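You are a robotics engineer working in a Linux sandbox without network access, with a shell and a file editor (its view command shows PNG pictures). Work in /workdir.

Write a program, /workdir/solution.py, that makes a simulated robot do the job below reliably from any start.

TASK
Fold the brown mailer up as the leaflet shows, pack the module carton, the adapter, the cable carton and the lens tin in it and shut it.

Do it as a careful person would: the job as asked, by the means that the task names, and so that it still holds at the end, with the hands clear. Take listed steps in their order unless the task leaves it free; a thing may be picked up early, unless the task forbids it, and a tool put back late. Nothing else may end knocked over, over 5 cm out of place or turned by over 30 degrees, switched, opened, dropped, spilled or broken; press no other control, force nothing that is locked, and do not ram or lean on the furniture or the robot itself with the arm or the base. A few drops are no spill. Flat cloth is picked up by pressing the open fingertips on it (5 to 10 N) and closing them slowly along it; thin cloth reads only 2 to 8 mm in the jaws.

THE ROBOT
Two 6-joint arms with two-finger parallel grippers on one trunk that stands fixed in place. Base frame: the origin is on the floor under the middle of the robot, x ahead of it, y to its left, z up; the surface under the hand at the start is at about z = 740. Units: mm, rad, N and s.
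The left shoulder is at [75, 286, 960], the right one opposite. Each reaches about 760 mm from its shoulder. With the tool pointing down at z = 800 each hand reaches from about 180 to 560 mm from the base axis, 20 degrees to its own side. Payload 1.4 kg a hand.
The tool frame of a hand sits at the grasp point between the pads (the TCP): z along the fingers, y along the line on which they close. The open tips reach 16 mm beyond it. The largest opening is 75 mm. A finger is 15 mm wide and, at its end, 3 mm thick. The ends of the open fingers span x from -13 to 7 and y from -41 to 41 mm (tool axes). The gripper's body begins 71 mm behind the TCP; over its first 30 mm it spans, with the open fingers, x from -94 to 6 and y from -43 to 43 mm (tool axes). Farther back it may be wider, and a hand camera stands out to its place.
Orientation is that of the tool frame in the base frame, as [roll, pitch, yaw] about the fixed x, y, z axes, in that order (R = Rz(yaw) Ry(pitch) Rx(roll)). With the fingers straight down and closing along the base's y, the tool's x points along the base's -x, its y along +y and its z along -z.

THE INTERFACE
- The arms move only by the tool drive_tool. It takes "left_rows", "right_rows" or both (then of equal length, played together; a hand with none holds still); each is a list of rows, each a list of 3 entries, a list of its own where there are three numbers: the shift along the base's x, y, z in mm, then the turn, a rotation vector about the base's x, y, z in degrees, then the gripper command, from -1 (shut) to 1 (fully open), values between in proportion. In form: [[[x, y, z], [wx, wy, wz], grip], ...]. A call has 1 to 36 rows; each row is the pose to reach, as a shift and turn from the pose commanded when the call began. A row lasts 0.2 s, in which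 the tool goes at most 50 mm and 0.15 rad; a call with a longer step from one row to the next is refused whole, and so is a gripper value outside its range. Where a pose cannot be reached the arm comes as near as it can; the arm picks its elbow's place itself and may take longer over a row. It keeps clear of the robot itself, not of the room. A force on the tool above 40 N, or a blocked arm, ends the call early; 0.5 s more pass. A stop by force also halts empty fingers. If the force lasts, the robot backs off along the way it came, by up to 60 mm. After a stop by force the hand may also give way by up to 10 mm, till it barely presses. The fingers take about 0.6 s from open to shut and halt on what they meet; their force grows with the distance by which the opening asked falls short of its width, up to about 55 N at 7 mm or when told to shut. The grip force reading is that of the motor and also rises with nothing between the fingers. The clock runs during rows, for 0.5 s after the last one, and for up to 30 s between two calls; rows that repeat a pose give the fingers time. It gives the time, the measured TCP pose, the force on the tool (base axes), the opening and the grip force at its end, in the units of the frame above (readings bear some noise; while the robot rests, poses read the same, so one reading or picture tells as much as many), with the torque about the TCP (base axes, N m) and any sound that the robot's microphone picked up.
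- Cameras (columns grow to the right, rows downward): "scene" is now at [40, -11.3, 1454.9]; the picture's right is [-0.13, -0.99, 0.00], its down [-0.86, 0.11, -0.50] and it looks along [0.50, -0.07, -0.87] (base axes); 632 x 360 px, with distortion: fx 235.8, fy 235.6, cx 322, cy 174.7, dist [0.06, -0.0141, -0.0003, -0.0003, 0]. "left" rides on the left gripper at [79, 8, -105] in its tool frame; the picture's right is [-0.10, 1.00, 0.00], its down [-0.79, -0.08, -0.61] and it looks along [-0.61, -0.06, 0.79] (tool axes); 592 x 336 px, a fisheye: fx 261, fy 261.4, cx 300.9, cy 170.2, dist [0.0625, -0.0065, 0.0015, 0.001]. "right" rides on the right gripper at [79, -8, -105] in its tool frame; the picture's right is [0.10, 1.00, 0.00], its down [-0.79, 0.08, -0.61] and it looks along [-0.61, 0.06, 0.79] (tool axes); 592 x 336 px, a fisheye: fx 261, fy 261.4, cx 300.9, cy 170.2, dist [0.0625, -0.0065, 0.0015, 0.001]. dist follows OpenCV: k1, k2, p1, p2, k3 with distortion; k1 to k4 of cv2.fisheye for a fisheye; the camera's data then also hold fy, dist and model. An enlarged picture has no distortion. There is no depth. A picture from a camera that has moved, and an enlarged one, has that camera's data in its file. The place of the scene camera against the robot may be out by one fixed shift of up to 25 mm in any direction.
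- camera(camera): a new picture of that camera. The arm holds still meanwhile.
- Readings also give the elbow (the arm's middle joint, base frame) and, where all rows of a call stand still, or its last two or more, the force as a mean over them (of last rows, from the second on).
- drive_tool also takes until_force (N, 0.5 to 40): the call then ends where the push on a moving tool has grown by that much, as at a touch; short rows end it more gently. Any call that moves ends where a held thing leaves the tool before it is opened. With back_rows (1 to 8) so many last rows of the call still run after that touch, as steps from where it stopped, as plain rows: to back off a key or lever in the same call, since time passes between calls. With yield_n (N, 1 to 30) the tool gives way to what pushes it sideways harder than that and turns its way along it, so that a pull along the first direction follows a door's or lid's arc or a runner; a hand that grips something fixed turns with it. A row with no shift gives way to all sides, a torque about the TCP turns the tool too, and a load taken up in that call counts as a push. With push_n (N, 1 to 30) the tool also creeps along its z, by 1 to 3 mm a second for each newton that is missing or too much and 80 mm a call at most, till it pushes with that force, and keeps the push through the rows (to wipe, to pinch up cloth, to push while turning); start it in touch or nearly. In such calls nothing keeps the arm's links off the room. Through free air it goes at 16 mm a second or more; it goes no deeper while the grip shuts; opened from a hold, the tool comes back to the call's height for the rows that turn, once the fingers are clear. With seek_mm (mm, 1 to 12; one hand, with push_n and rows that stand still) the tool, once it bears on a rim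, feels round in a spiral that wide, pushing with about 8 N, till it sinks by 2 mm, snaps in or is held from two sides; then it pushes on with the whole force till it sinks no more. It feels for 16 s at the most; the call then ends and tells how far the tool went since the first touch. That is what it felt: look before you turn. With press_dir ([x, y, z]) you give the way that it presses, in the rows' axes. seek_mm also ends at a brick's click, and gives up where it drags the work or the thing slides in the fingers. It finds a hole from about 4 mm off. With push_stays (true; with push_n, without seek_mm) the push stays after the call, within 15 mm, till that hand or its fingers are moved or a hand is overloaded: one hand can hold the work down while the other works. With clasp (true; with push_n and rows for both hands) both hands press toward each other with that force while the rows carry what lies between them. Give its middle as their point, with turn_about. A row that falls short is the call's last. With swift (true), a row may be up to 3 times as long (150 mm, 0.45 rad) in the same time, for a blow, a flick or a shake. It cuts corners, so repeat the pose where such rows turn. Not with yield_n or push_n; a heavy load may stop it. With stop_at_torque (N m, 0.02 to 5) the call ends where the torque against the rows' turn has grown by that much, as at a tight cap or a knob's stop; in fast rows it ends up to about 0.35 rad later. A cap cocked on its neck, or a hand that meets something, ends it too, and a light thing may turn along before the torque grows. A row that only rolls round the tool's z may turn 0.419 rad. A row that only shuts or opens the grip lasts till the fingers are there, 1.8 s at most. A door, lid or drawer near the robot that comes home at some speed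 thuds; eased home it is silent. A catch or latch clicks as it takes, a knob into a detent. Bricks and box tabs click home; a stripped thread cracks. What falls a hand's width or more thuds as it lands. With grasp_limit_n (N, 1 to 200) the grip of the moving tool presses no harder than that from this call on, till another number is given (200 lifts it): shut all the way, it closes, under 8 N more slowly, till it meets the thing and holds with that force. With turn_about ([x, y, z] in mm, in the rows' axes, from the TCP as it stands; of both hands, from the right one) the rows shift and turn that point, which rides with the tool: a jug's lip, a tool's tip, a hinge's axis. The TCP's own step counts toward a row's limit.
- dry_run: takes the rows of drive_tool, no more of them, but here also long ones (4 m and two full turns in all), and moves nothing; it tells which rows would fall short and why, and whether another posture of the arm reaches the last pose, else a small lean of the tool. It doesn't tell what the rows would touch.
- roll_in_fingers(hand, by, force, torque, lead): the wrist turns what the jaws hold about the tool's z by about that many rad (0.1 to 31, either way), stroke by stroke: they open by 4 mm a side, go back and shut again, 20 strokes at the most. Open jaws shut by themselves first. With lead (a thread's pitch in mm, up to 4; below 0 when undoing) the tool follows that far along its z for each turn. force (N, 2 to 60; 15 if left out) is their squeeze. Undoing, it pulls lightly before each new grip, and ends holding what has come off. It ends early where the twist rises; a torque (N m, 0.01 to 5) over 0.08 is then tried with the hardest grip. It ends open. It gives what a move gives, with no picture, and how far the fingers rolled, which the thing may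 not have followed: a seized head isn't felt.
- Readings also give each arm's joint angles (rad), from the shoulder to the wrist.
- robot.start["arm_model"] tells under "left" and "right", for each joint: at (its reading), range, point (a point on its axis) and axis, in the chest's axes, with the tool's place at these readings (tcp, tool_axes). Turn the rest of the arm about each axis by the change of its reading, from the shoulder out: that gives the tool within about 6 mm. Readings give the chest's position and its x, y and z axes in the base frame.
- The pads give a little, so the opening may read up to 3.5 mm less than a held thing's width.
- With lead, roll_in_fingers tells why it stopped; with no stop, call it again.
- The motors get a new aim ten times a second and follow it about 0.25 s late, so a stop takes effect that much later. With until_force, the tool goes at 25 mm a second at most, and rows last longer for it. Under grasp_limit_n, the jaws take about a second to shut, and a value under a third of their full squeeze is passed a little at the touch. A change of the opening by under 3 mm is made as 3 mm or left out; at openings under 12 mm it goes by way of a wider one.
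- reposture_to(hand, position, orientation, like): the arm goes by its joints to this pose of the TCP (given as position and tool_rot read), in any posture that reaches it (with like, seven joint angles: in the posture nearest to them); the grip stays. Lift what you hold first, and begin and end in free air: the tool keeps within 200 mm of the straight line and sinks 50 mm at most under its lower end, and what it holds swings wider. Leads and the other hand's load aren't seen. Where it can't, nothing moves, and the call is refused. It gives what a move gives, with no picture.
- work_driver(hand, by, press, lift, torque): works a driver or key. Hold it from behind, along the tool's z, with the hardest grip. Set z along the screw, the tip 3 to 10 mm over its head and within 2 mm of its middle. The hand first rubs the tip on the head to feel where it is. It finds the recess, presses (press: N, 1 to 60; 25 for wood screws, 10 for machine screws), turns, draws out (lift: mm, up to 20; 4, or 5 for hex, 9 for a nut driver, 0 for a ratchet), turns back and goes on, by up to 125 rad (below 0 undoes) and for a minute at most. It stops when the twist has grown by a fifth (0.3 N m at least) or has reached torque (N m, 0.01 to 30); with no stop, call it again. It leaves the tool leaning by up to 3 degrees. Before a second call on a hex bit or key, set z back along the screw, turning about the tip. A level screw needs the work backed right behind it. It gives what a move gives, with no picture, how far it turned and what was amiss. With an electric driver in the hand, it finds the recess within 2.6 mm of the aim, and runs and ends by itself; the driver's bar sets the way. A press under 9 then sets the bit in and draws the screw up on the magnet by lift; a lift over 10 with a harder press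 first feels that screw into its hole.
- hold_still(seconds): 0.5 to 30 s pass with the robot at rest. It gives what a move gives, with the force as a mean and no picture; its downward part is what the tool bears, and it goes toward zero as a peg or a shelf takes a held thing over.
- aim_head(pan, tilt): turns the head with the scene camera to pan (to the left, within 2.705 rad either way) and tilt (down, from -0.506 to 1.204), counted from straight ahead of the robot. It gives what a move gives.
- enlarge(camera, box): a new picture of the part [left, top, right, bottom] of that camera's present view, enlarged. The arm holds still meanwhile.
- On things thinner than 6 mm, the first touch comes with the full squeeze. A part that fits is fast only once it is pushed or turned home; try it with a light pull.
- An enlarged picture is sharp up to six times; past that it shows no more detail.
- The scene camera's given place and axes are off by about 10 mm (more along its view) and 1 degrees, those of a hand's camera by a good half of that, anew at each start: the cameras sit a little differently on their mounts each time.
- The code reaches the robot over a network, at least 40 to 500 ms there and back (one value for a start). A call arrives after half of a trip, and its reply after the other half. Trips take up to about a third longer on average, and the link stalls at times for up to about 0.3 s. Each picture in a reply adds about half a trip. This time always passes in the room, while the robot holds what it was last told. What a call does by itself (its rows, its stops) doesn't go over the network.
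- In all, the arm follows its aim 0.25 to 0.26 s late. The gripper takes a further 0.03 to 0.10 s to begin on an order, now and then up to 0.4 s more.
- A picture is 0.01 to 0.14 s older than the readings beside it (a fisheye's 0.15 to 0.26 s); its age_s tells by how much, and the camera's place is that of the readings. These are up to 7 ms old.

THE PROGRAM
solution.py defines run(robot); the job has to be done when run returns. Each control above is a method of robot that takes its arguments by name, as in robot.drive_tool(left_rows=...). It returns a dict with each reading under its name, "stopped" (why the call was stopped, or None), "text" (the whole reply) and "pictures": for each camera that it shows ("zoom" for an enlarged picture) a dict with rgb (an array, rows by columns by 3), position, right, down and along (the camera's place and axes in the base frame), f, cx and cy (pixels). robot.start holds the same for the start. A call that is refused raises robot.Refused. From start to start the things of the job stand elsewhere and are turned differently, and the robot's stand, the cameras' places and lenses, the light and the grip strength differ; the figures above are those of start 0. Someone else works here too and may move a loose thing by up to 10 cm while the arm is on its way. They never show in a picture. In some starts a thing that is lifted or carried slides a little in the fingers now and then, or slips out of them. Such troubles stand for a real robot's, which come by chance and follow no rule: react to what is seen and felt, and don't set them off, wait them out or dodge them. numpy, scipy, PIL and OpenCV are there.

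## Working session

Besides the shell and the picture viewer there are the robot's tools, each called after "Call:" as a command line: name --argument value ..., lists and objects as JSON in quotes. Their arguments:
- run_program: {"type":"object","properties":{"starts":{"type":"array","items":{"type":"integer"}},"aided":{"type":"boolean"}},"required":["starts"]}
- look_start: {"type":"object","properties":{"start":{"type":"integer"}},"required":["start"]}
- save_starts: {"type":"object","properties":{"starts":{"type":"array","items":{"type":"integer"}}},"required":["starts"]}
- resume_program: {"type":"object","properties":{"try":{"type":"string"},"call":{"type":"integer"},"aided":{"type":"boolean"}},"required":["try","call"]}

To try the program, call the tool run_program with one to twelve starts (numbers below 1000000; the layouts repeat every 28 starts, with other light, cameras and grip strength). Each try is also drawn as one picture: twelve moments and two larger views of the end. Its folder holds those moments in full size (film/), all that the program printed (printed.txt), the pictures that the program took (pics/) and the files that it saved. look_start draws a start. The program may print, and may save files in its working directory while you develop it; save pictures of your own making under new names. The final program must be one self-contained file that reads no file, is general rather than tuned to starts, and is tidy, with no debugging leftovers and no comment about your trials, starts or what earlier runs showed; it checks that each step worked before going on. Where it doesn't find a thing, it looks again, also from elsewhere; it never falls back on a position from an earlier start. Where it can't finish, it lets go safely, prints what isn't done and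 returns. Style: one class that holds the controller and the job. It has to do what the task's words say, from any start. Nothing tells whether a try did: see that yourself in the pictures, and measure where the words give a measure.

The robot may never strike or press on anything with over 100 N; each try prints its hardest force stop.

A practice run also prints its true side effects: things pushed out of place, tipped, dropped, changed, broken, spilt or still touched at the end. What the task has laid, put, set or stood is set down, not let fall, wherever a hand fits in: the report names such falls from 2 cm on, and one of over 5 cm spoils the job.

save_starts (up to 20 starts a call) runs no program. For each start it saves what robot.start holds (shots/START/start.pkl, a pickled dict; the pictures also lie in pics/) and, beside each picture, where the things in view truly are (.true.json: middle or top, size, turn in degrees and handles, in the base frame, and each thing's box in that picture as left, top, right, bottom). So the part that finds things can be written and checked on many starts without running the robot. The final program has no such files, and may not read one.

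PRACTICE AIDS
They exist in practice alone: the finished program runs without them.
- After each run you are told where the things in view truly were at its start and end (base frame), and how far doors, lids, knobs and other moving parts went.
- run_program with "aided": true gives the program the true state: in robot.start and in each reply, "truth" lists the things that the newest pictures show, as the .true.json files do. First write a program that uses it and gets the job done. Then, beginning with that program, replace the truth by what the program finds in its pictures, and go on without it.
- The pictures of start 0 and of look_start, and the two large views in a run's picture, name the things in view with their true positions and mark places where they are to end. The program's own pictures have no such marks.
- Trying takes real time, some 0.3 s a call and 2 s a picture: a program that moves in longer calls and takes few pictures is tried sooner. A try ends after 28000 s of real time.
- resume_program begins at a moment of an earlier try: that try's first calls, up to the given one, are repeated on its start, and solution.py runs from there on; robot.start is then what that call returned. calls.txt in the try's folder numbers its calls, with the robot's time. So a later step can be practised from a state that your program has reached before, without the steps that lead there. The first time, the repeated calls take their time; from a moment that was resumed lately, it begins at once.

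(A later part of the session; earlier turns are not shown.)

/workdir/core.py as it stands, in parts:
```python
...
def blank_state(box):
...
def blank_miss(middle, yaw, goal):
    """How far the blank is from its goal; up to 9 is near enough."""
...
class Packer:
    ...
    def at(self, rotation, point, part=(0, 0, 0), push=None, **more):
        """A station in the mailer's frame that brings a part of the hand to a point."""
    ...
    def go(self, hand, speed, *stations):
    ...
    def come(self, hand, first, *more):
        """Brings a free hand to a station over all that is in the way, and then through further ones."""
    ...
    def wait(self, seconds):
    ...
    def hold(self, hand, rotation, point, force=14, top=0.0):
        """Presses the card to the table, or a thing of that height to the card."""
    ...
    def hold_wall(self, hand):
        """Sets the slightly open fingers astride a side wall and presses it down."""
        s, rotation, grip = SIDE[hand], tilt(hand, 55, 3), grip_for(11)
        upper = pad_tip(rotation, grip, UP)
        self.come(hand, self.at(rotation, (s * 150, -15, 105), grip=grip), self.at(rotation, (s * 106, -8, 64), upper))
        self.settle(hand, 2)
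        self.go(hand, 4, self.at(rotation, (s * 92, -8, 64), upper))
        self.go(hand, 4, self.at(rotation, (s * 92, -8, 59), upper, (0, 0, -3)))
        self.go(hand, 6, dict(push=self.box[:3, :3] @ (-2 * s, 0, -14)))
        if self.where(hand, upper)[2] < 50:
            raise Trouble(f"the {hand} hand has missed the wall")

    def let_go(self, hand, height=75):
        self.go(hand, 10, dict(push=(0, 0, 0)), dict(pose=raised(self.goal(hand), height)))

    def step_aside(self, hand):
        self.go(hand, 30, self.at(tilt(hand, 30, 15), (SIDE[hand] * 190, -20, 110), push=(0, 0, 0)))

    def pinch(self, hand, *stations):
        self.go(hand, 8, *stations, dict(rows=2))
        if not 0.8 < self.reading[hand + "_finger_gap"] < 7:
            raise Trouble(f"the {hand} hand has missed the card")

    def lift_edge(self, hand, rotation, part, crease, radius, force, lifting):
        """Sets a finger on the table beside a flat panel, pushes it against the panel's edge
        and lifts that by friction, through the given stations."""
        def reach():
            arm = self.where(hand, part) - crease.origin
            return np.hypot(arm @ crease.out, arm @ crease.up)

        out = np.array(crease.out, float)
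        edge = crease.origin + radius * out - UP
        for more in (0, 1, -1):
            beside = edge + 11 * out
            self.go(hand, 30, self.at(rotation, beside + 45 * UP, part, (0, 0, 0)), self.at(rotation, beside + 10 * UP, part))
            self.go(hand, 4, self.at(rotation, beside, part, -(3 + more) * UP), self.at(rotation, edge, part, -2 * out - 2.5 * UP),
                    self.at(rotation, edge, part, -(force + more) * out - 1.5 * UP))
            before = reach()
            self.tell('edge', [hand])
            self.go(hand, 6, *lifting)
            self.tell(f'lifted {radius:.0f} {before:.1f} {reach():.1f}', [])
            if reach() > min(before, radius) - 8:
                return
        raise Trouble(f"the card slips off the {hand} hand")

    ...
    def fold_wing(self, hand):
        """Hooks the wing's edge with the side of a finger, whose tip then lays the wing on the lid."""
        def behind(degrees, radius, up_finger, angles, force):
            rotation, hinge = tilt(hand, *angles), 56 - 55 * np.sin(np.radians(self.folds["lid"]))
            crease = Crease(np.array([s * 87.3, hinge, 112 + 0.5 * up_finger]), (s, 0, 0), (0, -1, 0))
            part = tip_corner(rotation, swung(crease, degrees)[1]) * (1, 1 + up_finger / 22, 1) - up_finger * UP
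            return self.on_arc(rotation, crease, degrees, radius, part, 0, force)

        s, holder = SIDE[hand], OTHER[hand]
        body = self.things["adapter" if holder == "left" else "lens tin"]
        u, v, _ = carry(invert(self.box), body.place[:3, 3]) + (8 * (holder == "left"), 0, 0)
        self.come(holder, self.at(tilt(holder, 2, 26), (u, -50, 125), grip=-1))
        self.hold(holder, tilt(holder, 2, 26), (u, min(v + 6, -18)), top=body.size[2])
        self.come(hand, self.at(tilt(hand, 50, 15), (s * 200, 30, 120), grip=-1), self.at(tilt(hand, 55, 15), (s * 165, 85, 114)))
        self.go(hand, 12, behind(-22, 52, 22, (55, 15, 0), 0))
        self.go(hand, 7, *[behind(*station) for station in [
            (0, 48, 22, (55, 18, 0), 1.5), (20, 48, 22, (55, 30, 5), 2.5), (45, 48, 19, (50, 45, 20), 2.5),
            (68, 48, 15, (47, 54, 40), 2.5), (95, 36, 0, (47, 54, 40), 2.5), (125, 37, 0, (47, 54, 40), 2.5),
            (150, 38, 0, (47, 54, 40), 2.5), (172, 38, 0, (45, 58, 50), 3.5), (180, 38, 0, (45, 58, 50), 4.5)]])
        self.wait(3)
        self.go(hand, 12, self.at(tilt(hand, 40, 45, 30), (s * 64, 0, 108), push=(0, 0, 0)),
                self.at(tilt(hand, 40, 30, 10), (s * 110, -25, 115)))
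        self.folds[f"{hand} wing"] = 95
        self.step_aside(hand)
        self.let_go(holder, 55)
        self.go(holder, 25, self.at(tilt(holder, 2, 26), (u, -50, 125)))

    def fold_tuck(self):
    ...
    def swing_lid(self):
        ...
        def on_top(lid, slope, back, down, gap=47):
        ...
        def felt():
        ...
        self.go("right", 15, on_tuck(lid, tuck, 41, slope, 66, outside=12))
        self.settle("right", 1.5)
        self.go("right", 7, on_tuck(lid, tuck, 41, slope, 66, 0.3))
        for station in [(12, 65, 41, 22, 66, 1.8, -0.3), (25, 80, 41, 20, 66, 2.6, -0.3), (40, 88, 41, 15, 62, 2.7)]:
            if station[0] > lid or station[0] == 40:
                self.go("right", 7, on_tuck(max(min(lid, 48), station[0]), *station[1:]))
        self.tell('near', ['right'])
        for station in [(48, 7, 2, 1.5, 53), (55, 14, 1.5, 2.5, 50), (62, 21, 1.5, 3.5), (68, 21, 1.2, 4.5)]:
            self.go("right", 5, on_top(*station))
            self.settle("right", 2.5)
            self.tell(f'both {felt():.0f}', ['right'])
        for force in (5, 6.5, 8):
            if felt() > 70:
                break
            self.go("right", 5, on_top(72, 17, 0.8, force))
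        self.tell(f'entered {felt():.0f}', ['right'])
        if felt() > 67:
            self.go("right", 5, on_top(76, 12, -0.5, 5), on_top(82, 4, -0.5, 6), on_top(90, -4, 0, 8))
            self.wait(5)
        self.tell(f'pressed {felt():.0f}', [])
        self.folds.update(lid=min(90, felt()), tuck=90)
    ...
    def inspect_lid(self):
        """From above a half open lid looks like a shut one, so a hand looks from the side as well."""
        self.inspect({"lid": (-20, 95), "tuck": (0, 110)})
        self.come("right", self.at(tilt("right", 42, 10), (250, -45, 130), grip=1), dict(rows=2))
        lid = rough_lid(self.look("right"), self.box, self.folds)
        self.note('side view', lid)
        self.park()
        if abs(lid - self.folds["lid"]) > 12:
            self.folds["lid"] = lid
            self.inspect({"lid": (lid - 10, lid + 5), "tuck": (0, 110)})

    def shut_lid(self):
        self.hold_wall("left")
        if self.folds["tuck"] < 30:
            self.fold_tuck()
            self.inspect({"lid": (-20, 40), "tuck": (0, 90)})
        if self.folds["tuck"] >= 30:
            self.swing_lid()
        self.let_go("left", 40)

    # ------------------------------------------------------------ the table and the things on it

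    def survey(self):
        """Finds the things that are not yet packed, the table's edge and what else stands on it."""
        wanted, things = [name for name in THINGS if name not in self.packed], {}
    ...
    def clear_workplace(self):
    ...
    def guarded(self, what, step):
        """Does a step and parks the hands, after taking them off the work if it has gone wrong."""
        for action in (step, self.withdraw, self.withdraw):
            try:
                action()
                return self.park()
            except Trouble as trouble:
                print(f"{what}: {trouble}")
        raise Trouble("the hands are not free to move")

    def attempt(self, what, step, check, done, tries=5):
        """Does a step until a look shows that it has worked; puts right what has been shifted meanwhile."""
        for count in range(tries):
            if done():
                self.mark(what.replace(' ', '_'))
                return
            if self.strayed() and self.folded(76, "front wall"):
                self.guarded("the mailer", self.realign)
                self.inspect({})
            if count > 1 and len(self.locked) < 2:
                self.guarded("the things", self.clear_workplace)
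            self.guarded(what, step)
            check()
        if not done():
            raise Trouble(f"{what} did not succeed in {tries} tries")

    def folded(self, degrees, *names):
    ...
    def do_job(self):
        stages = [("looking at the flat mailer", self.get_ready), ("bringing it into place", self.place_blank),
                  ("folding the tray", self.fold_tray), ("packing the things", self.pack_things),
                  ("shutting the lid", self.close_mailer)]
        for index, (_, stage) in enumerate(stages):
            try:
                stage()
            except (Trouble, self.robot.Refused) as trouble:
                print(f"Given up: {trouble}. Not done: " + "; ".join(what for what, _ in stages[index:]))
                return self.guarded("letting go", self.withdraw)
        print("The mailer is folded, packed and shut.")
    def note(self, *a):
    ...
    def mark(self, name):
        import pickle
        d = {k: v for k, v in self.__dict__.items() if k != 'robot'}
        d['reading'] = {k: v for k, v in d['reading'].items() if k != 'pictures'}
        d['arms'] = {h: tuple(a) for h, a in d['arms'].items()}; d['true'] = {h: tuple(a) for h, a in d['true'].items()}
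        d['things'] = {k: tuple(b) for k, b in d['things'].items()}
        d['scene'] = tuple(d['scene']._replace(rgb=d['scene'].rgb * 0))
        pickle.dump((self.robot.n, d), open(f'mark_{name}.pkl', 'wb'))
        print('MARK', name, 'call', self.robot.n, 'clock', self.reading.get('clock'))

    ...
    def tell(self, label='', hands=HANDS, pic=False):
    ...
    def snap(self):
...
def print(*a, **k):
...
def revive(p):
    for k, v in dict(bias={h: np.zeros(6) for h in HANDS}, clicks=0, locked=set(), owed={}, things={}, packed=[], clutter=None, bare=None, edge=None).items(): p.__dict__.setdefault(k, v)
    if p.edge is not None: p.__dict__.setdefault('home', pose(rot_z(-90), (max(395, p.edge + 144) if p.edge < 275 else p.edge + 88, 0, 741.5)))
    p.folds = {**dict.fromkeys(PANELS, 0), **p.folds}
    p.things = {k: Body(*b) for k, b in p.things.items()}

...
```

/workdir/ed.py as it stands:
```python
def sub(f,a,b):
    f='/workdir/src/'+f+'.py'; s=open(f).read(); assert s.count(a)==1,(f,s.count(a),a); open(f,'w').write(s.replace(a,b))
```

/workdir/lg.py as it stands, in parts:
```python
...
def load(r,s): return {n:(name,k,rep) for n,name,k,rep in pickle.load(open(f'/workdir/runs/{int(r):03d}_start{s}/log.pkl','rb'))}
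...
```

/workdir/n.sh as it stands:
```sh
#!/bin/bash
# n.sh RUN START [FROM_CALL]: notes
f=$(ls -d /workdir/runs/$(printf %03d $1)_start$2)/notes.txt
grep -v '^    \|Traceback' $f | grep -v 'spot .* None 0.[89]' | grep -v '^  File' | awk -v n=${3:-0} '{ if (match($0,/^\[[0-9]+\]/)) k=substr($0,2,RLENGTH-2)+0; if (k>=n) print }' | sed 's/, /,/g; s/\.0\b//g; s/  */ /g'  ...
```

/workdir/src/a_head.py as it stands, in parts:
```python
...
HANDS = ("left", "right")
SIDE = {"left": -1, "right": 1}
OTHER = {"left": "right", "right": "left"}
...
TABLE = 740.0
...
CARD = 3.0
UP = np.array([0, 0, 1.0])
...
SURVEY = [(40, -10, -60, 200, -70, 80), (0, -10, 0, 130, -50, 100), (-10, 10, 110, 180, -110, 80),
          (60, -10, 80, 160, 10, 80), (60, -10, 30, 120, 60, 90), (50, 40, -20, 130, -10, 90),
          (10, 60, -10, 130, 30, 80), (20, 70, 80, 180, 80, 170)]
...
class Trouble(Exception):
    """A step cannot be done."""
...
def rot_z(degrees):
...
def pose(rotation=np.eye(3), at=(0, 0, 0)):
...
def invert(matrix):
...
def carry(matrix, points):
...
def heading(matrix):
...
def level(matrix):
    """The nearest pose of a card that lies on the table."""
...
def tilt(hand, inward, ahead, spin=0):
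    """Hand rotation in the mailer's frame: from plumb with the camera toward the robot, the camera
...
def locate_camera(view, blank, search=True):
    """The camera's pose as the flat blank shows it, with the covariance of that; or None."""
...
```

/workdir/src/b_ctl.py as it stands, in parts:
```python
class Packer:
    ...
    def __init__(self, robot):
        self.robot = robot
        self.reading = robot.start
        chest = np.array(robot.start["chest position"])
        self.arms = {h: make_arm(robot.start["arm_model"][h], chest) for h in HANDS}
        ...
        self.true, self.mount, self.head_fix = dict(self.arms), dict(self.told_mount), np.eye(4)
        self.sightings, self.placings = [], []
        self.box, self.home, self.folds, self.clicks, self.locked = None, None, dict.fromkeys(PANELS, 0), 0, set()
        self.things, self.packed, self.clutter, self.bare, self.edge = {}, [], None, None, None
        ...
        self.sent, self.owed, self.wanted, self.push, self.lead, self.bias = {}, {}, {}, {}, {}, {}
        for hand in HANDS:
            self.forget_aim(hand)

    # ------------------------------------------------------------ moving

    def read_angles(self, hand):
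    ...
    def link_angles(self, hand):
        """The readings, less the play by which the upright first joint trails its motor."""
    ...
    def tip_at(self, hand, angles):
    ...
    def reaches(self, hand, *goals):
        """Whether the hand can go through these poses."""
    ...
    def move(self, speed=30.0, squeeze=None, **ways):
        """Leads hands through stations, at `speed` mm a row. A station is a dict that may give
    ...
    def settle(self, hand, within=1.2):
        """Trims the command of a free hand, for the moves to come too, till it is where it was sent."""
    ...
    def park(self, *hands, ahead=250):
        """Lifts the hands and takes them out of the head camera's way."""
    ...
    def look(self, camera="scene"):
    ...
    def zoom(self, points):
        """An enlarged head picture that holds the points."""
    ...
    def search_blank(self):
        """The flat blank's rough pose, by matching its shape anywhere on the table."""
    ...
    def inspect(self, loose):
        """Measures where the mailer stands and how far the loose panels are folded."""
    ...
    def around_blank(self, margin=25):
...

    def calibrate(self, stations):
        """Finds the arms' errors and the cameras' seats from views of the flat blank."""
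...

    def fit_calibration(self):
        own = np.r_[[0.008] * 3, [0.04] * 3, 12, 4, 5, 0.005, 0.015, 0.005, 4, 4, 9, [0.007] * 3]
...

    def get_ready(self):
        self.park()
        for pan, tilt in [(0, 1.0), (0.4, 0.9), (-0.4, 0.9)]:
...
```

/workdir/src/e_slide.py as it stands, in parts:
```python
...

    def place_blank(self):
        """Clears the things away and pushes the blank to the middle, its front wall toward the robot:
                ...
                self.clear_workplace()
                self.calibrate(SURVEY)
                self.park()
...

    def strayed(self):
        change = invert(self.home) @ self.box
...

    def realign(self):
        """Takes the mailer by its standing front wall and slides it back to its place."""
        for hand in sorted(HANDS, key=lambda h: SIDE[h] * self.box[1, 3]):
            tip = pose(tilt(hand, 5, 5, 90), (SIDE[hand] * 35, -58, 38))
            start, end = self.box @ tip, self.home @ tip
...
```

```bash
cd /workdir && W=200 ./n.sh 66 24 221 | head -22; W=200 ./n.sh 66 5 236 | head -12;  W=200 ./n.sh 66 24 369 | head -14; W=200 ./n.sh 66 7 266 | head -14
```

```text
[227] edge: | r at[70,-79,2] err[2,2,-1] F[1,-7,3]
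[228] lifted 170 168.7 167.4: B=22 F=5 box[400,19,763] -87 t22
[229] 47: B=3 F=0 box[396,19,745] -87 t3
[230] up: | r at[69,50,147] err[1,7,1] F[5,-8,-1]
raising the front wall: the right hand has missed the card
[240] inspect 801 [393.82,14.93] -87.88 F=7/0 B=3/4
[246] edge: box[396,19,744] -88 t3 | r at[69,-78,3] err[1,3,0] F[1,-6,0]
[247] lifted 170 167.4 164.5: B=25 F=4 lO=2 box[402,19,766] -87 t25
[248] 47: B=46 F=5 lO=2 box[415,19,783] -87 t46
[249] up: B=75 box[440,20,796] -87 t75 | r at[69,39,150] err[1,-4,3] F[3,-5,0]
[256] upright: lO=0 box[396,19,741] -87 t0 | r at[70,-59,32] err[2,-2,-1] F[2,-3,3]
[268] pressed 149 10.8: B=36 F=143 lfe=-19 rfe=-19 box[398,19,741] -86 t0
[273] inspect 982 [395.73,14.79] -86.63 F=84/85 B=36/36
MARK raising_the_front_wall call 273 clock 614.4
[278] hook: F=85 lfe=-7 box[398,18,742] -86 t0 | r at[57,229,80] err[1,0,1] F[3,-9,2]
[284] pressed 150 9.9: B=148 F=85 L=2 lbe=-28 lfe=-7 rbe=-28 box[398,18,741] -86 t0
[289] inspect 1095 [395.11,14.52] -86.49 F=84/85/148
MARK raising_the_back_wall call 289 clock 669.2
[296] back ear: B=77 F=85 lbe=-12 lfe=-7 rfe=-7
[300] front ear: B=77 F=76 lbe=-12 lfe=-7 rfe=85
[305] inspect 1250 [394.83,14.24] -86.63 F=76/76 B=78/77/89 rfe=86/85
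MARK folding_the_right_ears call 305 clock 724
[242] edge: box[417,3,742] -86 t0 | r at[71,-79,3] err[3,2,0] F[-4,-3,0]
[243] lifted 170 167.9 167: B=21 F=6 box[422,2,762] -86 t21
[244] 47: B=3 F=0 box[418,2,745] -86 t3
[245] up: | r at[65,51,149] err[-3,8,3] F[1,0,0]
raising the front wall: the right hand has missed the card
[255] inspect 777 [404.76,-3.09] -86.87 F=5/0 B=2/4
[261] edge: box[418,2,744] -86 t3 | r at[70,-78,3] err[2,3,0] F[3,-10,1]
[262] lifted 170 167.3 164: B=25 F=5 lO=2 box[424,2,766] -86 t26
[263] 47: B=45 F=5 lO=2 box[435,2,782] -86 t45
[264] up: B=75 box[461,4,796] -85 t75 | r at[69,41,150] err[1,-3,4] F[3,-7,0]
[271] upright: box[417,2,742] -86 t0 | r at[68,-58,33] err[0,-2,0] F[1,-2,3]
[283] pressed 148 10.5: B=36 F=141 lO=0 lfe=-13 rfe=-13 box[420,1,741] -84 t0
[369] inspect 1033 [396.59,13.84] -86.36/90/83/96
MARK rolling_the_left_wall call 369 clock 909
[375] edge: | r at[220,-35,-2] err[-4,-5,-1] F[7,-2,4]
[376] lifted 68 63.4 65.6: lT=83 rI=15 rO=4 rT=20
[380] creased: lT=83 rI=-2 rT=4 rfe=85
rolling the right wall: the right hand has missed the card
[391] inspect 1047 [396.07,14.04] -86.36 rO=0/0 rT=5/4 rI=-2/-2
[397] edge: rO=-0 | r at[220,-35,-1] err[-3,-4,0] F[7,4,2]
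[398] lifted 68 64.2 62.9: lT=83 rI=15 rT=33
[402] creased: lT=83 rI=1 rT=65 rfe=84
[407] carried: lT=83 rI=-0 rT=56
[419] caged: rI=99 rT=73 | r at[91,-28,4] err[-1,-2,0] F[-1,2,0]
MARK caged_right call 419 clock 1047.5
[420] cage 13.1 5.4: rI=110 rT=69 | r at[94,-29,3] err[-1,-3,0] F[3,-3,1]
[266] inspect 1085 [407.51,8] -88.9/90/81/98
MARK rolling_the_left_wall call 266 clock 580.2
[272] edge: | r at[220,-36,-2] err[-3,-6,-1] F[9,-4,3]
[273] lifted 68 64.1 66: lI=98 lT=81 rI=15 rO=4 rT=20
[277] creased: lI=98 lT=81 rI=-1 rT=4 rfe=84
rolling the right wall: the right hand has missed the card
[288] inspect 1101 [405.06,9.47] -88.28 rO=0/0 rT=4/4 rI=0/-1
[294] edge: rO=-0 box[417,8,741] -89 t0 | r at[221,-36,-2] err[-3,-6,-1] F[7,1,4]
[295] lifted 68 65.1 62.6: lI=98 lT=81 rI=15 rT=34
[299] creased: lI=98 lT=81 rI=3 rT=63 rfe=84
[304] carried: lI=98 lT=81 rI=2 rT=54
[315] caged: rI=99 rT=73 | r at[91,-31,4] err[0,-5,0] F[-3,2,1]
MARK caged_right call 315 clock 707.3
[317] cage 12.9 6.8: rI=110 rT=69 | r at[95,-32,3] err[-1,-6,0] F[4,-4,2]
```

```bash
cd /workdir && cat > jumps.py <<'E'
"""jumps.py RUNGLOB: things that moved with no hand near"""
import pickle,glob,sys,numpy as np
for f in sorted(glob.glob(f'runs/{sys.argv[1]}/log.pkl')):
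    try: L=pickle.load(open(f,'rb'))
    except Exception: continue
    last={}; near={}
    for n,name,k,r in L:
        hands=[np.array(r[h+'_position']) for h in('left','right') if h+'_position' in r]
        for nm,(c,_) in last.items():
            for h in hands:
                near[nm]=min(near.get(nm,999),np.linalg.norm(h-c)-(170 if nm=='brown mailer' else 0))
        for x in r.get('truth',[]):
            if x['name'] in('brown mailer','module carton','adapter','cable carton','lens tin'):
                c=np.array(x['centre']); nm=x['name']
                if nm in last and np.linalg.norm(c-last[nm][0])>12 and near.get(nm,999)>(60 if nm!='brown mailer' else 40): print(f[5:-8],nm,'calls',last[nm][1],n,np.round(last[nm][0]),np.round(c),'nearest hand',round(near.get(nm,999)))
                last[nm]=(c,n); near[nm]=min([np.linalg.norm(h-c)-(170 if nm=='brown mailer' else 0) for h in hands]+[999]) if hands else near.get(nm,999)
E
python3 jumps.py '0[56]*' | head -30
```

```text
052_start7 module carton calls 34 35 [434. 144. 752.] [444. 230. 752.] nearest hand 82
056_start1 adapter calls 52 53 [720.  74. 749.] [738. 140. 749.] nearest hand 85
056_start1 adapter calls 53 54 [738. 140. 749.] [746. 168. 749.] nearest hand 108
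059_start21 cable carton calls 530 531 [457.  -4. 751.] [466.   6. 752.] nearest hand 79
063_start21 module carton calls 459 460 [456.  22. 760.] [434.  45. 758.] nearest hand 119
063_start21 adapter calls 459 460 [411.  21. 754.] [390.  34. 753.] nearest hand 86
063_start21 cable carton calls 459 460 [447. -61. 758.] [446. -37. 755.] nearest hand 101
066_start24 brown mailer calls 112 113 [392.  15. 741.] [383. -23. 742.] nearest hand 53
066_start24 brown mailer calls 141 142 [379. -33. 742.] [364. -55. 742.] nearest hand 86
066_start24 module carton calls 604 605 [419.  54. 762.] [422.  36. 761.] nearest hand 91
066_start24 cable carton calls 604 605 [429. -17. 759.] [424. -36. 758.] nearest hand 119
066_start24 lens tin calls 604 605 [382. -22. 756.] [378. -36. 756.] nearest hand 90
066_start24 module carton calls 608 609 [427.  26. 767.] [428.  25. 755.] nearest hand 91
066_start24 cable carton calls 608 609 [429. -46. 766.] [429. -46. 751.] nearest hand 126
066_start4 cable carton calls 510 511 [449. -54. 751.] [460. -46. 752.] nearest hand 100
066_start5 brown mailer calls 80 81 [468.  42. 741.] [470.  56. 742.] nearest hand 104
066_start5 brown mailer calls 160 161 [478.  61. 742.] [513. 103. 742.] nearest hand 78
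066_start5 brown mailer calls 180 181 [426.  35. 742.] [449.  74. 741.] nearest hand 52
066_start7 module carton calls 334 335 [590. 287. 752.] [577. 235. 752.] nearest hand 72
066_start7 adapter calls 506 507 [394.  39. 752.] [397.  39. 766.] nearest hand 65
066_start7 lens tin calls 506 507 [397. -33. 753.] [401. -33. 766.] nearest hand 75
066_start7 module carton calls 556 557 [427.  53. 762.] [433.  40. 763.] nearest hand 92
066_start7 cable carton calls 556 557 [439. -21. 759.] [439. -35. 759.] nearest hand 110
066_start7 module carton calls 561 562 [442.  32. 774.] [443.  31. 755.] nearest hand 93
066_start7 cable carton calls 561 562 [447. -43. 772.] [448. -43. 751.] nearest hand 116
066_start7 lens tin calls 561 562 [403. -45. 770.] [404. -45. 753.] nearest hand 87
069_start7 cable carton calls 567 568 [445. -42. 751.] [437. -52. 759.] nearest hand 120
069_start7 module carton calls 568 569 [444.  30. 762.] [430.  39. 762.] nearest hand 90
069_start7 module carton calls 573 574 [438.  29. 770.] [439.  28. 755.] nearest hand 90
069_start7 cable carton calls 573 574 [440. -54. 768.] [441. -54. 751.] nearest hand 120
```

```bash
cd /workdir && python3 - <<'E'
from ed import sub
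sub('e_slide','tip = pose(tilt(hand, 5, 5, 90), (SIDE[hand] * 35, -58, 38))','tip = pose(tilt(hand, 5, 0, 90), (SIDE[hand] * 35, -57, 38))')
s=open('src/e_slide.py').read()
a=s.index('    def place_blank('); b=s.index('    def strayed(')
s=s[:a]+'''    def slide_blank(self):
        for _ in range(25):
            if blank_miss(*blank_state(self.box), self.home) < 9:
                return
            self.guarded("pushing the flat mailer", self.push_blank)
            self.inspect({})
        raise Trouble("the flat mailer cannot be brought to its place")

    def place_blank(self):
        """Clears the things away and pushes the blank to the middle, its front wall toward the robot:
        either with room for a finger on the table before it, or out over the table's edge."""
        self.survey()
        ahead = max(395, self.edge + 144) if self.edge < 275 else self.edge + 88
        self.home = pose(rot_z(-90), (ahead, 0, TABLE + CARD / 2))
        self.slide_blank()
        self.clear_workplace()
        self.calibrate()
        self.mark('ready')

'''+s[b:]
s=s.replace('''    def realign(self):''','''    def put_back(self):
        """Brings a mailer that has been shifted back to its place."""
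        if self.folded(76, "front wall"):
            self.guarded("sliding the mailer back", self.realign)
            self.inspect({})
        elif not self.folded(20, "front wall"):
            self.slide_blank()
        if not self.locked:
            self.clear_workplace()

    def realign(self):''')
open('src/e_slide.py','w').write(s)

s=open('src/b_ctl.py').read()
a=s.index('    def calibrate('); b=s.index('    def fit_calibration(')
s=s[:a]+'''    def find_blank(self):
        """Finds the flat blank, with the head turned if need be. Gives the head camera's pose as it is
        told and, in the blank's frame, as it is seen."""
        self.park()
        for pan, down in [(0, 1.0), (0.4, 0.9), (-0.4, 0.9), (0, 0.8)]:
            if np.abs(np.subtract(self.head, (pan, down))).max() > 0.01:
                self.head, self.reading = (pan, down), self.robot.aim_head(pan=pan, tilt=down)
            self.box = self.search_blank()
            view = None if self.box is None else self.zoom(self.around_blank(45))
            seen = view and locate_camera(view, self.box)
            if seen is not None:
                self.box = level(view.pose @ invert(seen[0]) @ self.box) if self.placings else self.box
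                seen = locate_camera(view, self.box)
            if seen is not None:
                return view.pose, invert(self.box) @ seen[0]
        raise Trouble("the flat mailer is not in sight")

    def shoot_blank(self):
        """Pictures of the blank by the hands' cameras, each with its hand and joint angles."""
        middle, shots = carry(self.box, (0, 60, 0)), []
        frame = pose(rot_z(-90), (np.clip(middle[0] - 60, 400, 440), 0.5 * middle[1], TABLE))
        for inward, ahead, spin, u, v, w in SURVEY:
            goals = {h: frame @ pose(tilt(h, inward, ahead, spin), (SIDE[h] * u, v, w)) for h in HANDS}
            ways = {h: [dict(pose=goal, grip=1), dict(rows=2)] for h, goal in goals.items() if self.reaches(h, goal)}
            if ways:
                self.move(**ways)
            shots += [(h, self.link_angles(h), self.look(h)) for h in ways]
        return shots

    def calibrate(self):
        """Finds the arms' errors and the cameras' seats from views of the blank, while that lies still."""
        told, seen = self.find_blank()
        for _ in range(4):
            shots, before = self.shoot_blank(), told @ invert(seen)
            told, seen = self.find_blank()
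            change = invert(before) @ told @ invert(seen)
            self.note('blank change', change[:3, 3], heading(change))
            if np.linalg.norm(change[:2, 3]) < 3 and abs(heading(change)) < 1:
                break
        self.placings.append(self.box)
        earlier = list(self.sightings)
        for search in (True, False):
            self.sightings = list(earlier)
            for hand, angles, view in shots:
                found = locate_camera(view._replace(pose=self.tip_at(hand, angles) @ self.mount[hand]), self.box, search)
                if found is not None:
                    weight = np.linalg.inv(np.linalg.cholesky(found[1] / 2 + np.diag([0.3] * 3 + [0.001] * 3) ** 2))
                    self.sightings.append((hand, angles, len(self.placings) - 1, invert(found[0]) @ self.box, weight))
            if min(sum(sighting[0] == h for sighting in self.sightings) for h in HANDS) < 4:
                raise Trouble("the hands' cameras do not see the flat mailer")
            self.fit_calibration()
        self.head_fix = self.head_fix @ invert(told) @ self.box @ seen

'''+s[b:]
a=s.index('\n    def get_ready(')
s=s[:a]
s=s.replace("        self.sightings, self.placings = [], []\n","        self.sightings, self.placings, self.head = [], [], robot.start[\"head pan, tilt\"]\n")
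open('src/b_ctl.py','w').write(s)

sub('c_fold','''self.at(rotation, beside + 10 * UP, part))
''','''self.at(rotation, beside + 10 * UP, part))
            self.settle(hand, 2.5)
''')
sub('c_fold','''        s, holder = SIDE[hand], OTHER[hand]
        body = self.things["adapter" if holder == "left" else "lens tin"]
        u, v, _ = carry(invert(self.box), body.place[:3, 3]) + (8 * (holder == "left"), 0, 0)
        self.come(holder, self.at(tilt(holder, 2, 26), (u, -50, 125), grip=-1))
        self.hold(holder, tilt(holder, 2, 26), (u, min(v + 6, -18)), top=body.size[2])
''','''        s, holder = SIDE[hand], OTHER[hand]
        away = self.hold_wall(holder) if self.folded(20, "tuck") else self.hold_load(holder)
''')
sub('c_fold','''        self.let_go(holder, 55)
        self.go(holder, 25, self.at(tilt(holder, 2, 26), (u, -50, 125)))
''','''        self.let_go(holder, 50)
        self.go(holder, 25, away)
''')
sub('c_fold','''        """Sets the slightly open fingers astride a side wall and presses it down."""''','''        """Sets the slightly open fingers astride a side wall and presses it down. Gives the station to leave by."""''')
sub('c_fold','''        self.come(hand, self.at(rotation, (s * 150, -15, 105), grip=grip), self.at(rotation, (s * 106, -8, 64), upper))
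''','''        away = self.at(rotation, (s * 150, -15, 105), grip=grip)
        self.come(hand, away, self.at(rotation, (s * 106, -8, 64), upper))
''')
sub('c_fold','''            raise Trouble(f"the {hand} hand has missed the wall")
''','''            raise Trouble(f"the {hand} hand has missed the wall")
        return away

    def hold_load(self, hand):
        """Presses on a packed thing in the front row. Gives the station to leave by."""
        body, rotation = self.things["adapter" if hand == "left" else "lens tin"], tilt(hand, 2, 26)
        u, v, _ = carry(invert(self.box), body.place[:3, 3]) + (8 * (hand == "left"), 6, 0)
        away = self.at(rotation, (u, -50, 125), grip=-1)
        self.come(hand, away)
        self.hold(hand, rotation, (u, min(v, -18)), top=body.size[2])
        return away
''')
sub('c_fold','''            self.go("right", 5, on_top(*station))
            self.settle("right", 2.5)
''','''            self.go("right", 5, on_top(*station))
            if felt() < station[0] - 14:
                raise Trouble("the lid catches")
            self.settle("right", 2.5)
''')
sub('c_fold','''            self.inspect({"lid": (lid - 10, lid + 5), "tuck": (0, 110)})

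    def shut_lid(self):
''','''            self.inspect({"lid": (lid - 10, lid + 5), "tuck": (0, 110)})
        if not self.folded(30, "lid"):
            self.inspect_wings()

    def inspect_wings(self):
        self.inspect({"lid": (-20, 35), "left wing": (0, 125), "right wing": (0, 125)})

    def fold_wings(self):
        for hand in HANDS * 2:
            self.attempt(f"folding the {hand} wing", lambda: self.fold_wing(hand), self.inspect_wings,
                         lambda: self.folded(89, f"{hand} wing"))

    def shut_lid(self):
        self.fold_wings()
''')
sub('f_job','''        for hand in HANDS:
            wing = f"{hand} wing"
            self.attempt(f"folding the {wing}", lambda: self.fold_wing(hand),
                         lambda: self.inspect({"lid": (-20, 30), wing: (0, 125)}), lambda: self.folded(86, wing))
''','''        self.fold_wings()
''')
sub('f_job','''            if self.strayed() and self.folded(76, "front wall"):
                self.guarded("the mailer", self.realign)
                self.inspect({})
            if count > 1 and len(self.locked) < 2:
''','''            if self.strayed():
                self.put_back()
            if count > 1 and len(self.locked) < 2:
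''')
sub('f_job','''            except Trouble as trouble:
                print(f"{what}: {trouble}")''','''            except (Trouble, self.robot.Refused) as trouble:
                print(f"{what}: {trouble}")''')
sub('f_job','self.get_ready','self.calibrate')
sub('dev',"dict(bias=","dict(head=(0, 1.0), bias=")
sub('dev',"        d = {k: v for k, v in self.__dict__.items() if k != 'robot'}","        if os.path.exists(f'mark_{name}.pkl') and name in self.__dict__.setdefault('marked', set()): return\n        self.__dict__.setdefault('marked', set()).add(name)\n        d = {k: v for k, v in self.__dict__.items() if k != 'robot'}")
E
cat > x.py <<'E'
def experiment(p):
    p.do_job(); p.wait(10); p.snap(); p.tell('end', [])
E
python3 build.py x.py && python3 t.py 2>&1 | grep -v '^\[' | cut -c1-60 | head -3; python3 - <<'E'
import pickle
s=pickle.load(open('/workdir/shots/0/start.pkl','rb')); print(s['head pan, tilt'])
E
```

```text
350 0 -90 ok 454 []
365 20 -86 ok 456 []
365 -20 -94 ok 450 []
[-0.131, 1.047]
```

Call:
run_program --starts '[0,2,3,6,8,9,10,11,12,14]' --aided true

```text
start 0: the program ran to its end; ended at 395 s after 193 calls; force stops 0; side effects: none; picture: runs/072_start0/film.png
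truly, at the start (base frame, mm): brown mailer middle [531.0, -45.0, 741.0], turned 105.0 degrees; module carton middle [432.0, 346.0, 752.0], turned -134.0 degrees; brown mailer inside top [527.0, -46.0, 743.0], turned 105.0 degrees; adapter middle [611.0, 278.0, 749.0], turned -99.0 degrees; cable carton middle [369.0, -280.0, 748.0], turned -149.0 degrees; lens tin middle [402.0, -369.0, 750.0], turned 123.0 degrees; brown mailer tuck flap middle [289.0, -107.0, 741.0], turned to -0.0 degrees (shut 90.0, open 0.0); brown mailer left lid wing middle [393.0, -192.0, 741.0], turned to 0.0 degrees (shut 90.0, open 0.0); brown mailer right lid wing middle [339.0, 18.0, 741.0], turned to 0.0 degrees (shut 90.0, open 0.0); brown mailer lid middle [367.0, -87.0, 741.0], turned to -0.0 degrees (shut 90.0, open 0.0); brown mailer right back ear middle [419.0, 50.0, 741.0], turned to 0.0 degrees (shut 90.0, open 0.0); brown mailer back wall middle [448.0, -66.0, 741.0], turned to -0.0 degrees (shut 90.0, open 0.0); brown mailer left back ear middle [479.0, -182.0, 741.0], turned to 0.0 degrees (shut 90.0, open 0.0); brown mailer right inner wall middle [483.0, 141.0, 741.0], turned to 0.0 degrees (shut 90.0, open 0.0); brown mailer right wall top middle [491.0, 110.0, 741.0], turned to 0.0 degrees (shut 90.0, open 0.0); brown mailer right outer wall middle [499.0, 79.0, 741.0], turned to -0.0 degrees (shut 90.0, open 0.0)
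truly, at the end (base frame, mm): brown mailer middle [363.0, 7.0, 742.0], turned -89.0 degrees; module carton middle [432.0, 346.0, 752.0], turned -134.0 degrees; brown mailer inside top [367.0, 7.0, 743.0], turned -89.0 degrees; adapter middle [611.0, 278.0, 749.0], turned -99.0 degrees; cable carton middle [437.0, -453.0, 761.0], turned -44.0 degrees; lens tin middle [399.0, -458.0, 750.0], turned 148.0 degrees; power lead middle [405.0, 507.0, 742.0]; brown mailer left inner wall middle [361.0, 199.0, 742.0], turned to 0.0 degrees (shut 90.0, open 0.0); brown mailer right inner wall middle [366.0, -185.0, 742.0], turned to -0.0 degrees (shut 90.0, open 0.0); power lead middle [405.0, 602.0, 742.0]; brown mailer left wall top middle [361.0, 167.0, 742.0], turned to -0.0 degrees (shut 90.0, open 0.0); brown mailer right wall top middle [365.0, -153.0, 742.0], turned to 0.0 degrees (shut 90.0, open 0.0); brown mailer left front ear middle [278.0, 126.0, 742.0], turned to 0.1 degrees (shut 90.0, open 0.0); power plug middle [519.0, 483.0, 746.0], turned -90.0 degrees; brown mailer right front ear middle [281.0, -114.0, 742.0], turned to 0.0 degrees (shut 90.0, open 0.0); brown mailer left outer wall middle [362.0, 135.0, 742.0], turned to 0.0 degrees (shut 90.0, open 0.0)
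truly, parts that move: brown mailer tuck flap turns from 90 (shut) to 0 (open) degrees: -0 at the start, -0.1 to -0 on the way, -0.1 at the end; brown mailer left lid wing turns from 90 (shut) to 0 (open) degrees: 0 at the start, 0 to 0.1 on the way, 0 at the end; brown mailer right lid wing turns from 90 (shut) to 0 (open) degrees: 0 at the start, 0 to 0.1 on the way, 0.1 at the end; brown mailer lid turns from 90 (shut) to 0 (open) degrees: -0 at the start, -0.1 to 0.1 on the way, 0 at the end; brown mailer right back ear turns from 90 (shut) to 0 (open) degrees: 0 at the start, 0 to 0.1 on the way, 0.1 at the end; brown mailer back wall turns from 90 (shut) to 0 (open) degrees: -0 at the start, -0.1 to -0 on the way, -0 at the end; brown mailer left back ear turns from 90 (shut) to 0 (open) degrees: 0 at the start, 0 to 0.1 on the way, 0.1 at the end; brown mailer right inner wall turns from 90 (shut) to 0 (open) degrees: 0 at the start, 0 to 0 on the way, -0 at the end
real time 343 cpu 39

start 2: the program ran to its end; ended at 1004 s after 484 calls; force stops 0; side effects: none; picture: runs/072_start2/film.png
truly, at the start (base frame, mm): brown mailer middle [387.0, 106.0, 741.0], turned -92.0 degrees; module carton middle [273.0, 311.0, 752.0], turned 36.0 degrees; brown mailer inside top [391.0, 106.0, 743.0], turned -92.0 degrees; adapter middle [570.0, 326.0, 749.0], turned 91.0 degrees; cable carton middle [593.0, -310.0, 748.0], turned 123.0 degrees; lens tin middle [362.0, -304.0, 750.0], turned 119.0 degrees; brown mailer right front ear middle [298.0, -10.0, 741.0], turned to -0.0 degrees (shut 90.0, open 0.0); brown mailer right inner wall middle [379.0, -86.0, 741.0], turned to 0.0 degrees (shut 90.0, open 0.0); brown mailer right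 wall top middle [380.0, -54.0, 741.0], turned to 0.0 degrees (shut 90.0, open 0.0); brown mailer right outer wall middle [382.0, -22.0, 741.0], turned to -0.0 degrees (shut 90.0, open 0.0); brown mailer front wall middle [302.0, 109.0, 741.0], turned to 0.0 degrees (shut 90.0, open 0.0); brown mailer left front ear middle [308.0, 229.0, 741.0], turned to -0.0 degrees (shut 90.0, open 0.0); brown mailer left outer wall middle [392.0, 233.0, 741.0], turned to -0.0 degrees (shut 90.0, open 0.0); brown mailer left wall top middle [394.0, 266.0, 741.0], turned to 0.0 degrees (shut 90.0, open 0.0); brown mailer right back ear middle [466.0, -17.0, 741.0], turned to 0.0 degrees (shut 90.0, open 0.0); brown mailer left inner wall middle [395.0, 297.0, 741.0], turned to 0.0 degrees (shut 90.0, open 0.0)
truly, at the end (base frame, mm): adapter middle [383.0, 34.0, 752.0], turned 3.0 degrees; power lead middle [355.0, 557.0, 742.0]; power plug middle [469.0, 533.0, 746.0], turned -90.0 degrees; power lead middle [355.0, 652.0, 742.0]; power plug middle [469.0, 582.0, 746.0], turned -90.0 degrees; power plug middle [469.0, 628.0, 746.0], turned -90.0 degrees; brown mailer left wall top middle [407.0, 101.0, 800.0], turned to 84.5 degrees (shut 90.0, open 0.0); brown mailer right wall top middle [416.0, -89.0, 800.0], turned to 81.9 degrees (shut 90.0, open 0.0); brown mailer left outer wall middle [407.0, 104.0, 771.0], turned to 89.5 degrees (shut 90.0, open 0.0); brown mailer left inner wall middle [408.0, 97.0, 772.0], turned to 94.8 degrees (shut 90.0, open 0.0); brown mailer left lid wing middle [408.0, 92.0, 776.0], turned to 93.1 degrees (shut 90.0, open 0.0); brown mailer right outer wall middle [416.0, -93.0, 771.0], turned to 89.6 degrees (shut 90.0, open 0.0); brown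 mailer right inner wall middle [416.0, -86.0, 772.0], turned to 97.3 degrees (shut 90.0, open 0.0); brown mailer right lid wing middle [416.0, -81.0, 776.0], turned to 91.4 degrees (shut 90.0, open 0.0); power plug middle [469.0, 677.0, 746.0], turned -90.0 degrees; power plug middle [469.0, 725.0, 746.0], turned -90.0 degrees
truly, parts that move: brown mailer right front ear turns from 90 (shut) to 0 (open) degrees: -0 at the start, -18 to 148.3 on the way, 89.5 at the end; brown mailer right inner wall turns from 90 (shut) to 0 (open) degrees: 0 at the start, -1.5 to 109.5 on the way, 97.3 at the end; brown mailer right wall top turns from 90 (shut) to 0 (open) degrees: 0 at the start, 0 to 98.5 on the way, 81.9 at the end; brown mailer right outer wall turns from 90 (shut) to 0 (open) degrees: -0 at the start, -0 to 90.4 on the way, 89.6 at the end; brown mailer front wall turns from 90 (shut) to 0 (open) degrees: 0 at the start, 0 to 142.8 on the way, 89.3 at the end; brown mailer left front ear turns from 90 (shut) to 0 (open) degrees: -0 at the start, -18 to 147 on the way, 89.5 at the end; brown mailer left outer wall turns from 90 (shut) to 0 (open) degrees: -0 at the start, -0 to 90.5 on the way, 89.5 at the end; brown mailer left wall top turns from 90 (shut) to 0 (open) degrees: 0 at the start, 0 to 116 on the way, 84.5 at the end
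real time 890 cpu 72

start 3: the program ran to its end; ended at 972 s after 989 calls; force stops 0; side effects: none; picture: runs/072_start3/film.png
truly, at the start (base frame, mm): brown mailer middle [529.0, 52.0, 741.0], turned 124.0 degrees; module carton middle [658.0, 346.0, 752.0], turned -87.0 degrees; brown mailer inside top [526.0, 49.0, 743.0], turned 124.0 degrees; adapter middle [515.0, 348.0, 749.0], turned 177.0 degrees; cable carton middle [536.0, -235.0, 748.0], turned -141.0 degrees; lens tin middle [376.0, -201.0, 750.0], turned 117.0 degrees; brown mailer right back ear middle [393.0, 104.0, 741.0], turned to 0.0 degrees (shut 90.0, open 0.0); brown mailer right inner wall middle [423.0, 211.0, 741.0], turned to 0.0 degrees (shut 90.0, open 0.0); brown mailer right wall top middle [440.0, 184.0, 741.0], turned to 0.0 degrees (shut 90.0, open 0.0); brown mailer right outer wall middle [458.0, 158.0, 741.0], turned to -0.0 degrees (shut 90.0, open 0.0); brown mailer right lid wing middle [327.0, 47.0, 741.0], turned to 0.0 degrees (shut 90.0, open 0.0); brown mailer tuck flap middle [322.0, -87.0, 741.0], turned to -0.0 degrees (shut 90.0, open 0.0); brown mailer right front ear middle [532.0, 198.0, 741.0], turned to -0.0 degrees (shut 90.0, open 0.0); brown mailer back wall middle [458.0, 4.0, 741.0], turned to -0.0 degrees (shut 90.0, open 0.0); brown mailer lid middle [388.0, -43.0, 741.0], turned to -0.0 degrees (shut 90.0, open 0.0); brown mailer left lid wing middle [448.0, -133.0, 741.0], turned to 0.0 degrees (shut 90.0, open 0.0)
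truly, at the end (base frame, mm): brown mailer middle [532.0, -12.0, 742.0], turned 146.0 degrees; module carton middle [658.0, 346.0, 752.0], turned -87.0 degrees; brown mailer inside top [529.0, -15.0, 743.0], turned 146.0 degrees; adapter middle [515.0, 348.0, 749.0], turned 177.0 degrees; cable carton middle [441.0, -401.0, 748.0], turned -105.0 degrees; lens tin middle [536.0, -414.0, 750.0], turned 136.0 degrees; brown mailer tuck flap middle [392.0, -219.0, 742.0], turned to 0.0 degrees (shut 90.0, open 0.0); power lead middle [455.0, 557.0, 742.0]; brown mailer lid middle [437.0, -152.0, 742.0], turned to 0.0 degrees (shut 90.0, open 0.0); brown mailer right lid wing middle [346.0, -92.0, 742.0], turned to 0.0 degrees (shut 90.0, open 0.0); power lead middle [455.0, 652.0, 742.0]; brown mailer right inner wall middle [373.0, 96.0, 742.0], turned to 0.0 degrees (shut 90.0, open 0.0); brown mailer left lid wing middle [526.0, -214.0, 742.0], turned to 0.0 degrees (shut 90.0, open 0.0); power plug middle [569.0, 533.0, 746.0], turned -90.0 degrees; brown mailer right wall top middle [399.0, 78.0, 742.0], turned to 0.0 degrees (shut 90.0, open 0.0); brown mailer right front ear middle [480.0, 125.0, 742.0], turned to 0.0 degrees (shut 90.0, open 0.0)
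truly, parts that move: brown mailer right back ear turns from 90 (shut) to 0 (open) degrees: 0 at the start, 0 to 0.1 on the way, 0.1 at the end; brown mailer right inner wall turns from 90 (shut) to 0 (open) degrees: 0 at the start, 0 to 0 on the way, 0 at the end; brown mailer right wall top turns from 90 (shut) to 0 (open) degrees: 0 at the start, 0 to 0 on the way, 0 at the end; brown mailer right outer wall turns from 90 (shut) to 0 (open) degrees: -0 at the start, -0 to -0 on the way, 0 at the end; brown mailer right lid wing turns from 90 (shut) to 0 (open) degrees: 0 at the start, 0 to 0 on the way, 0 at the end; brown mailer tuck flap turns from 90 (shut) to 0 (open) degrees: -0 at the start, -0 to -0 on the way, 0 at the end; brown mailer right front ear turns from 90 (shut) to 0 (open) degrees: -0 at the start, -0 to -0 on the way, 0 at the end; brown mailer back wall turns from 90 (shut) to 0 (open) degrees: -0 at the start, -0 to -0 on the way, -0 at the end
real time 1518 cpu 594

start 6: the program ran to its end; ended at 1229 s after 631 calls; force stops 0; side effects: none; picture: runs/072_start6/film.png
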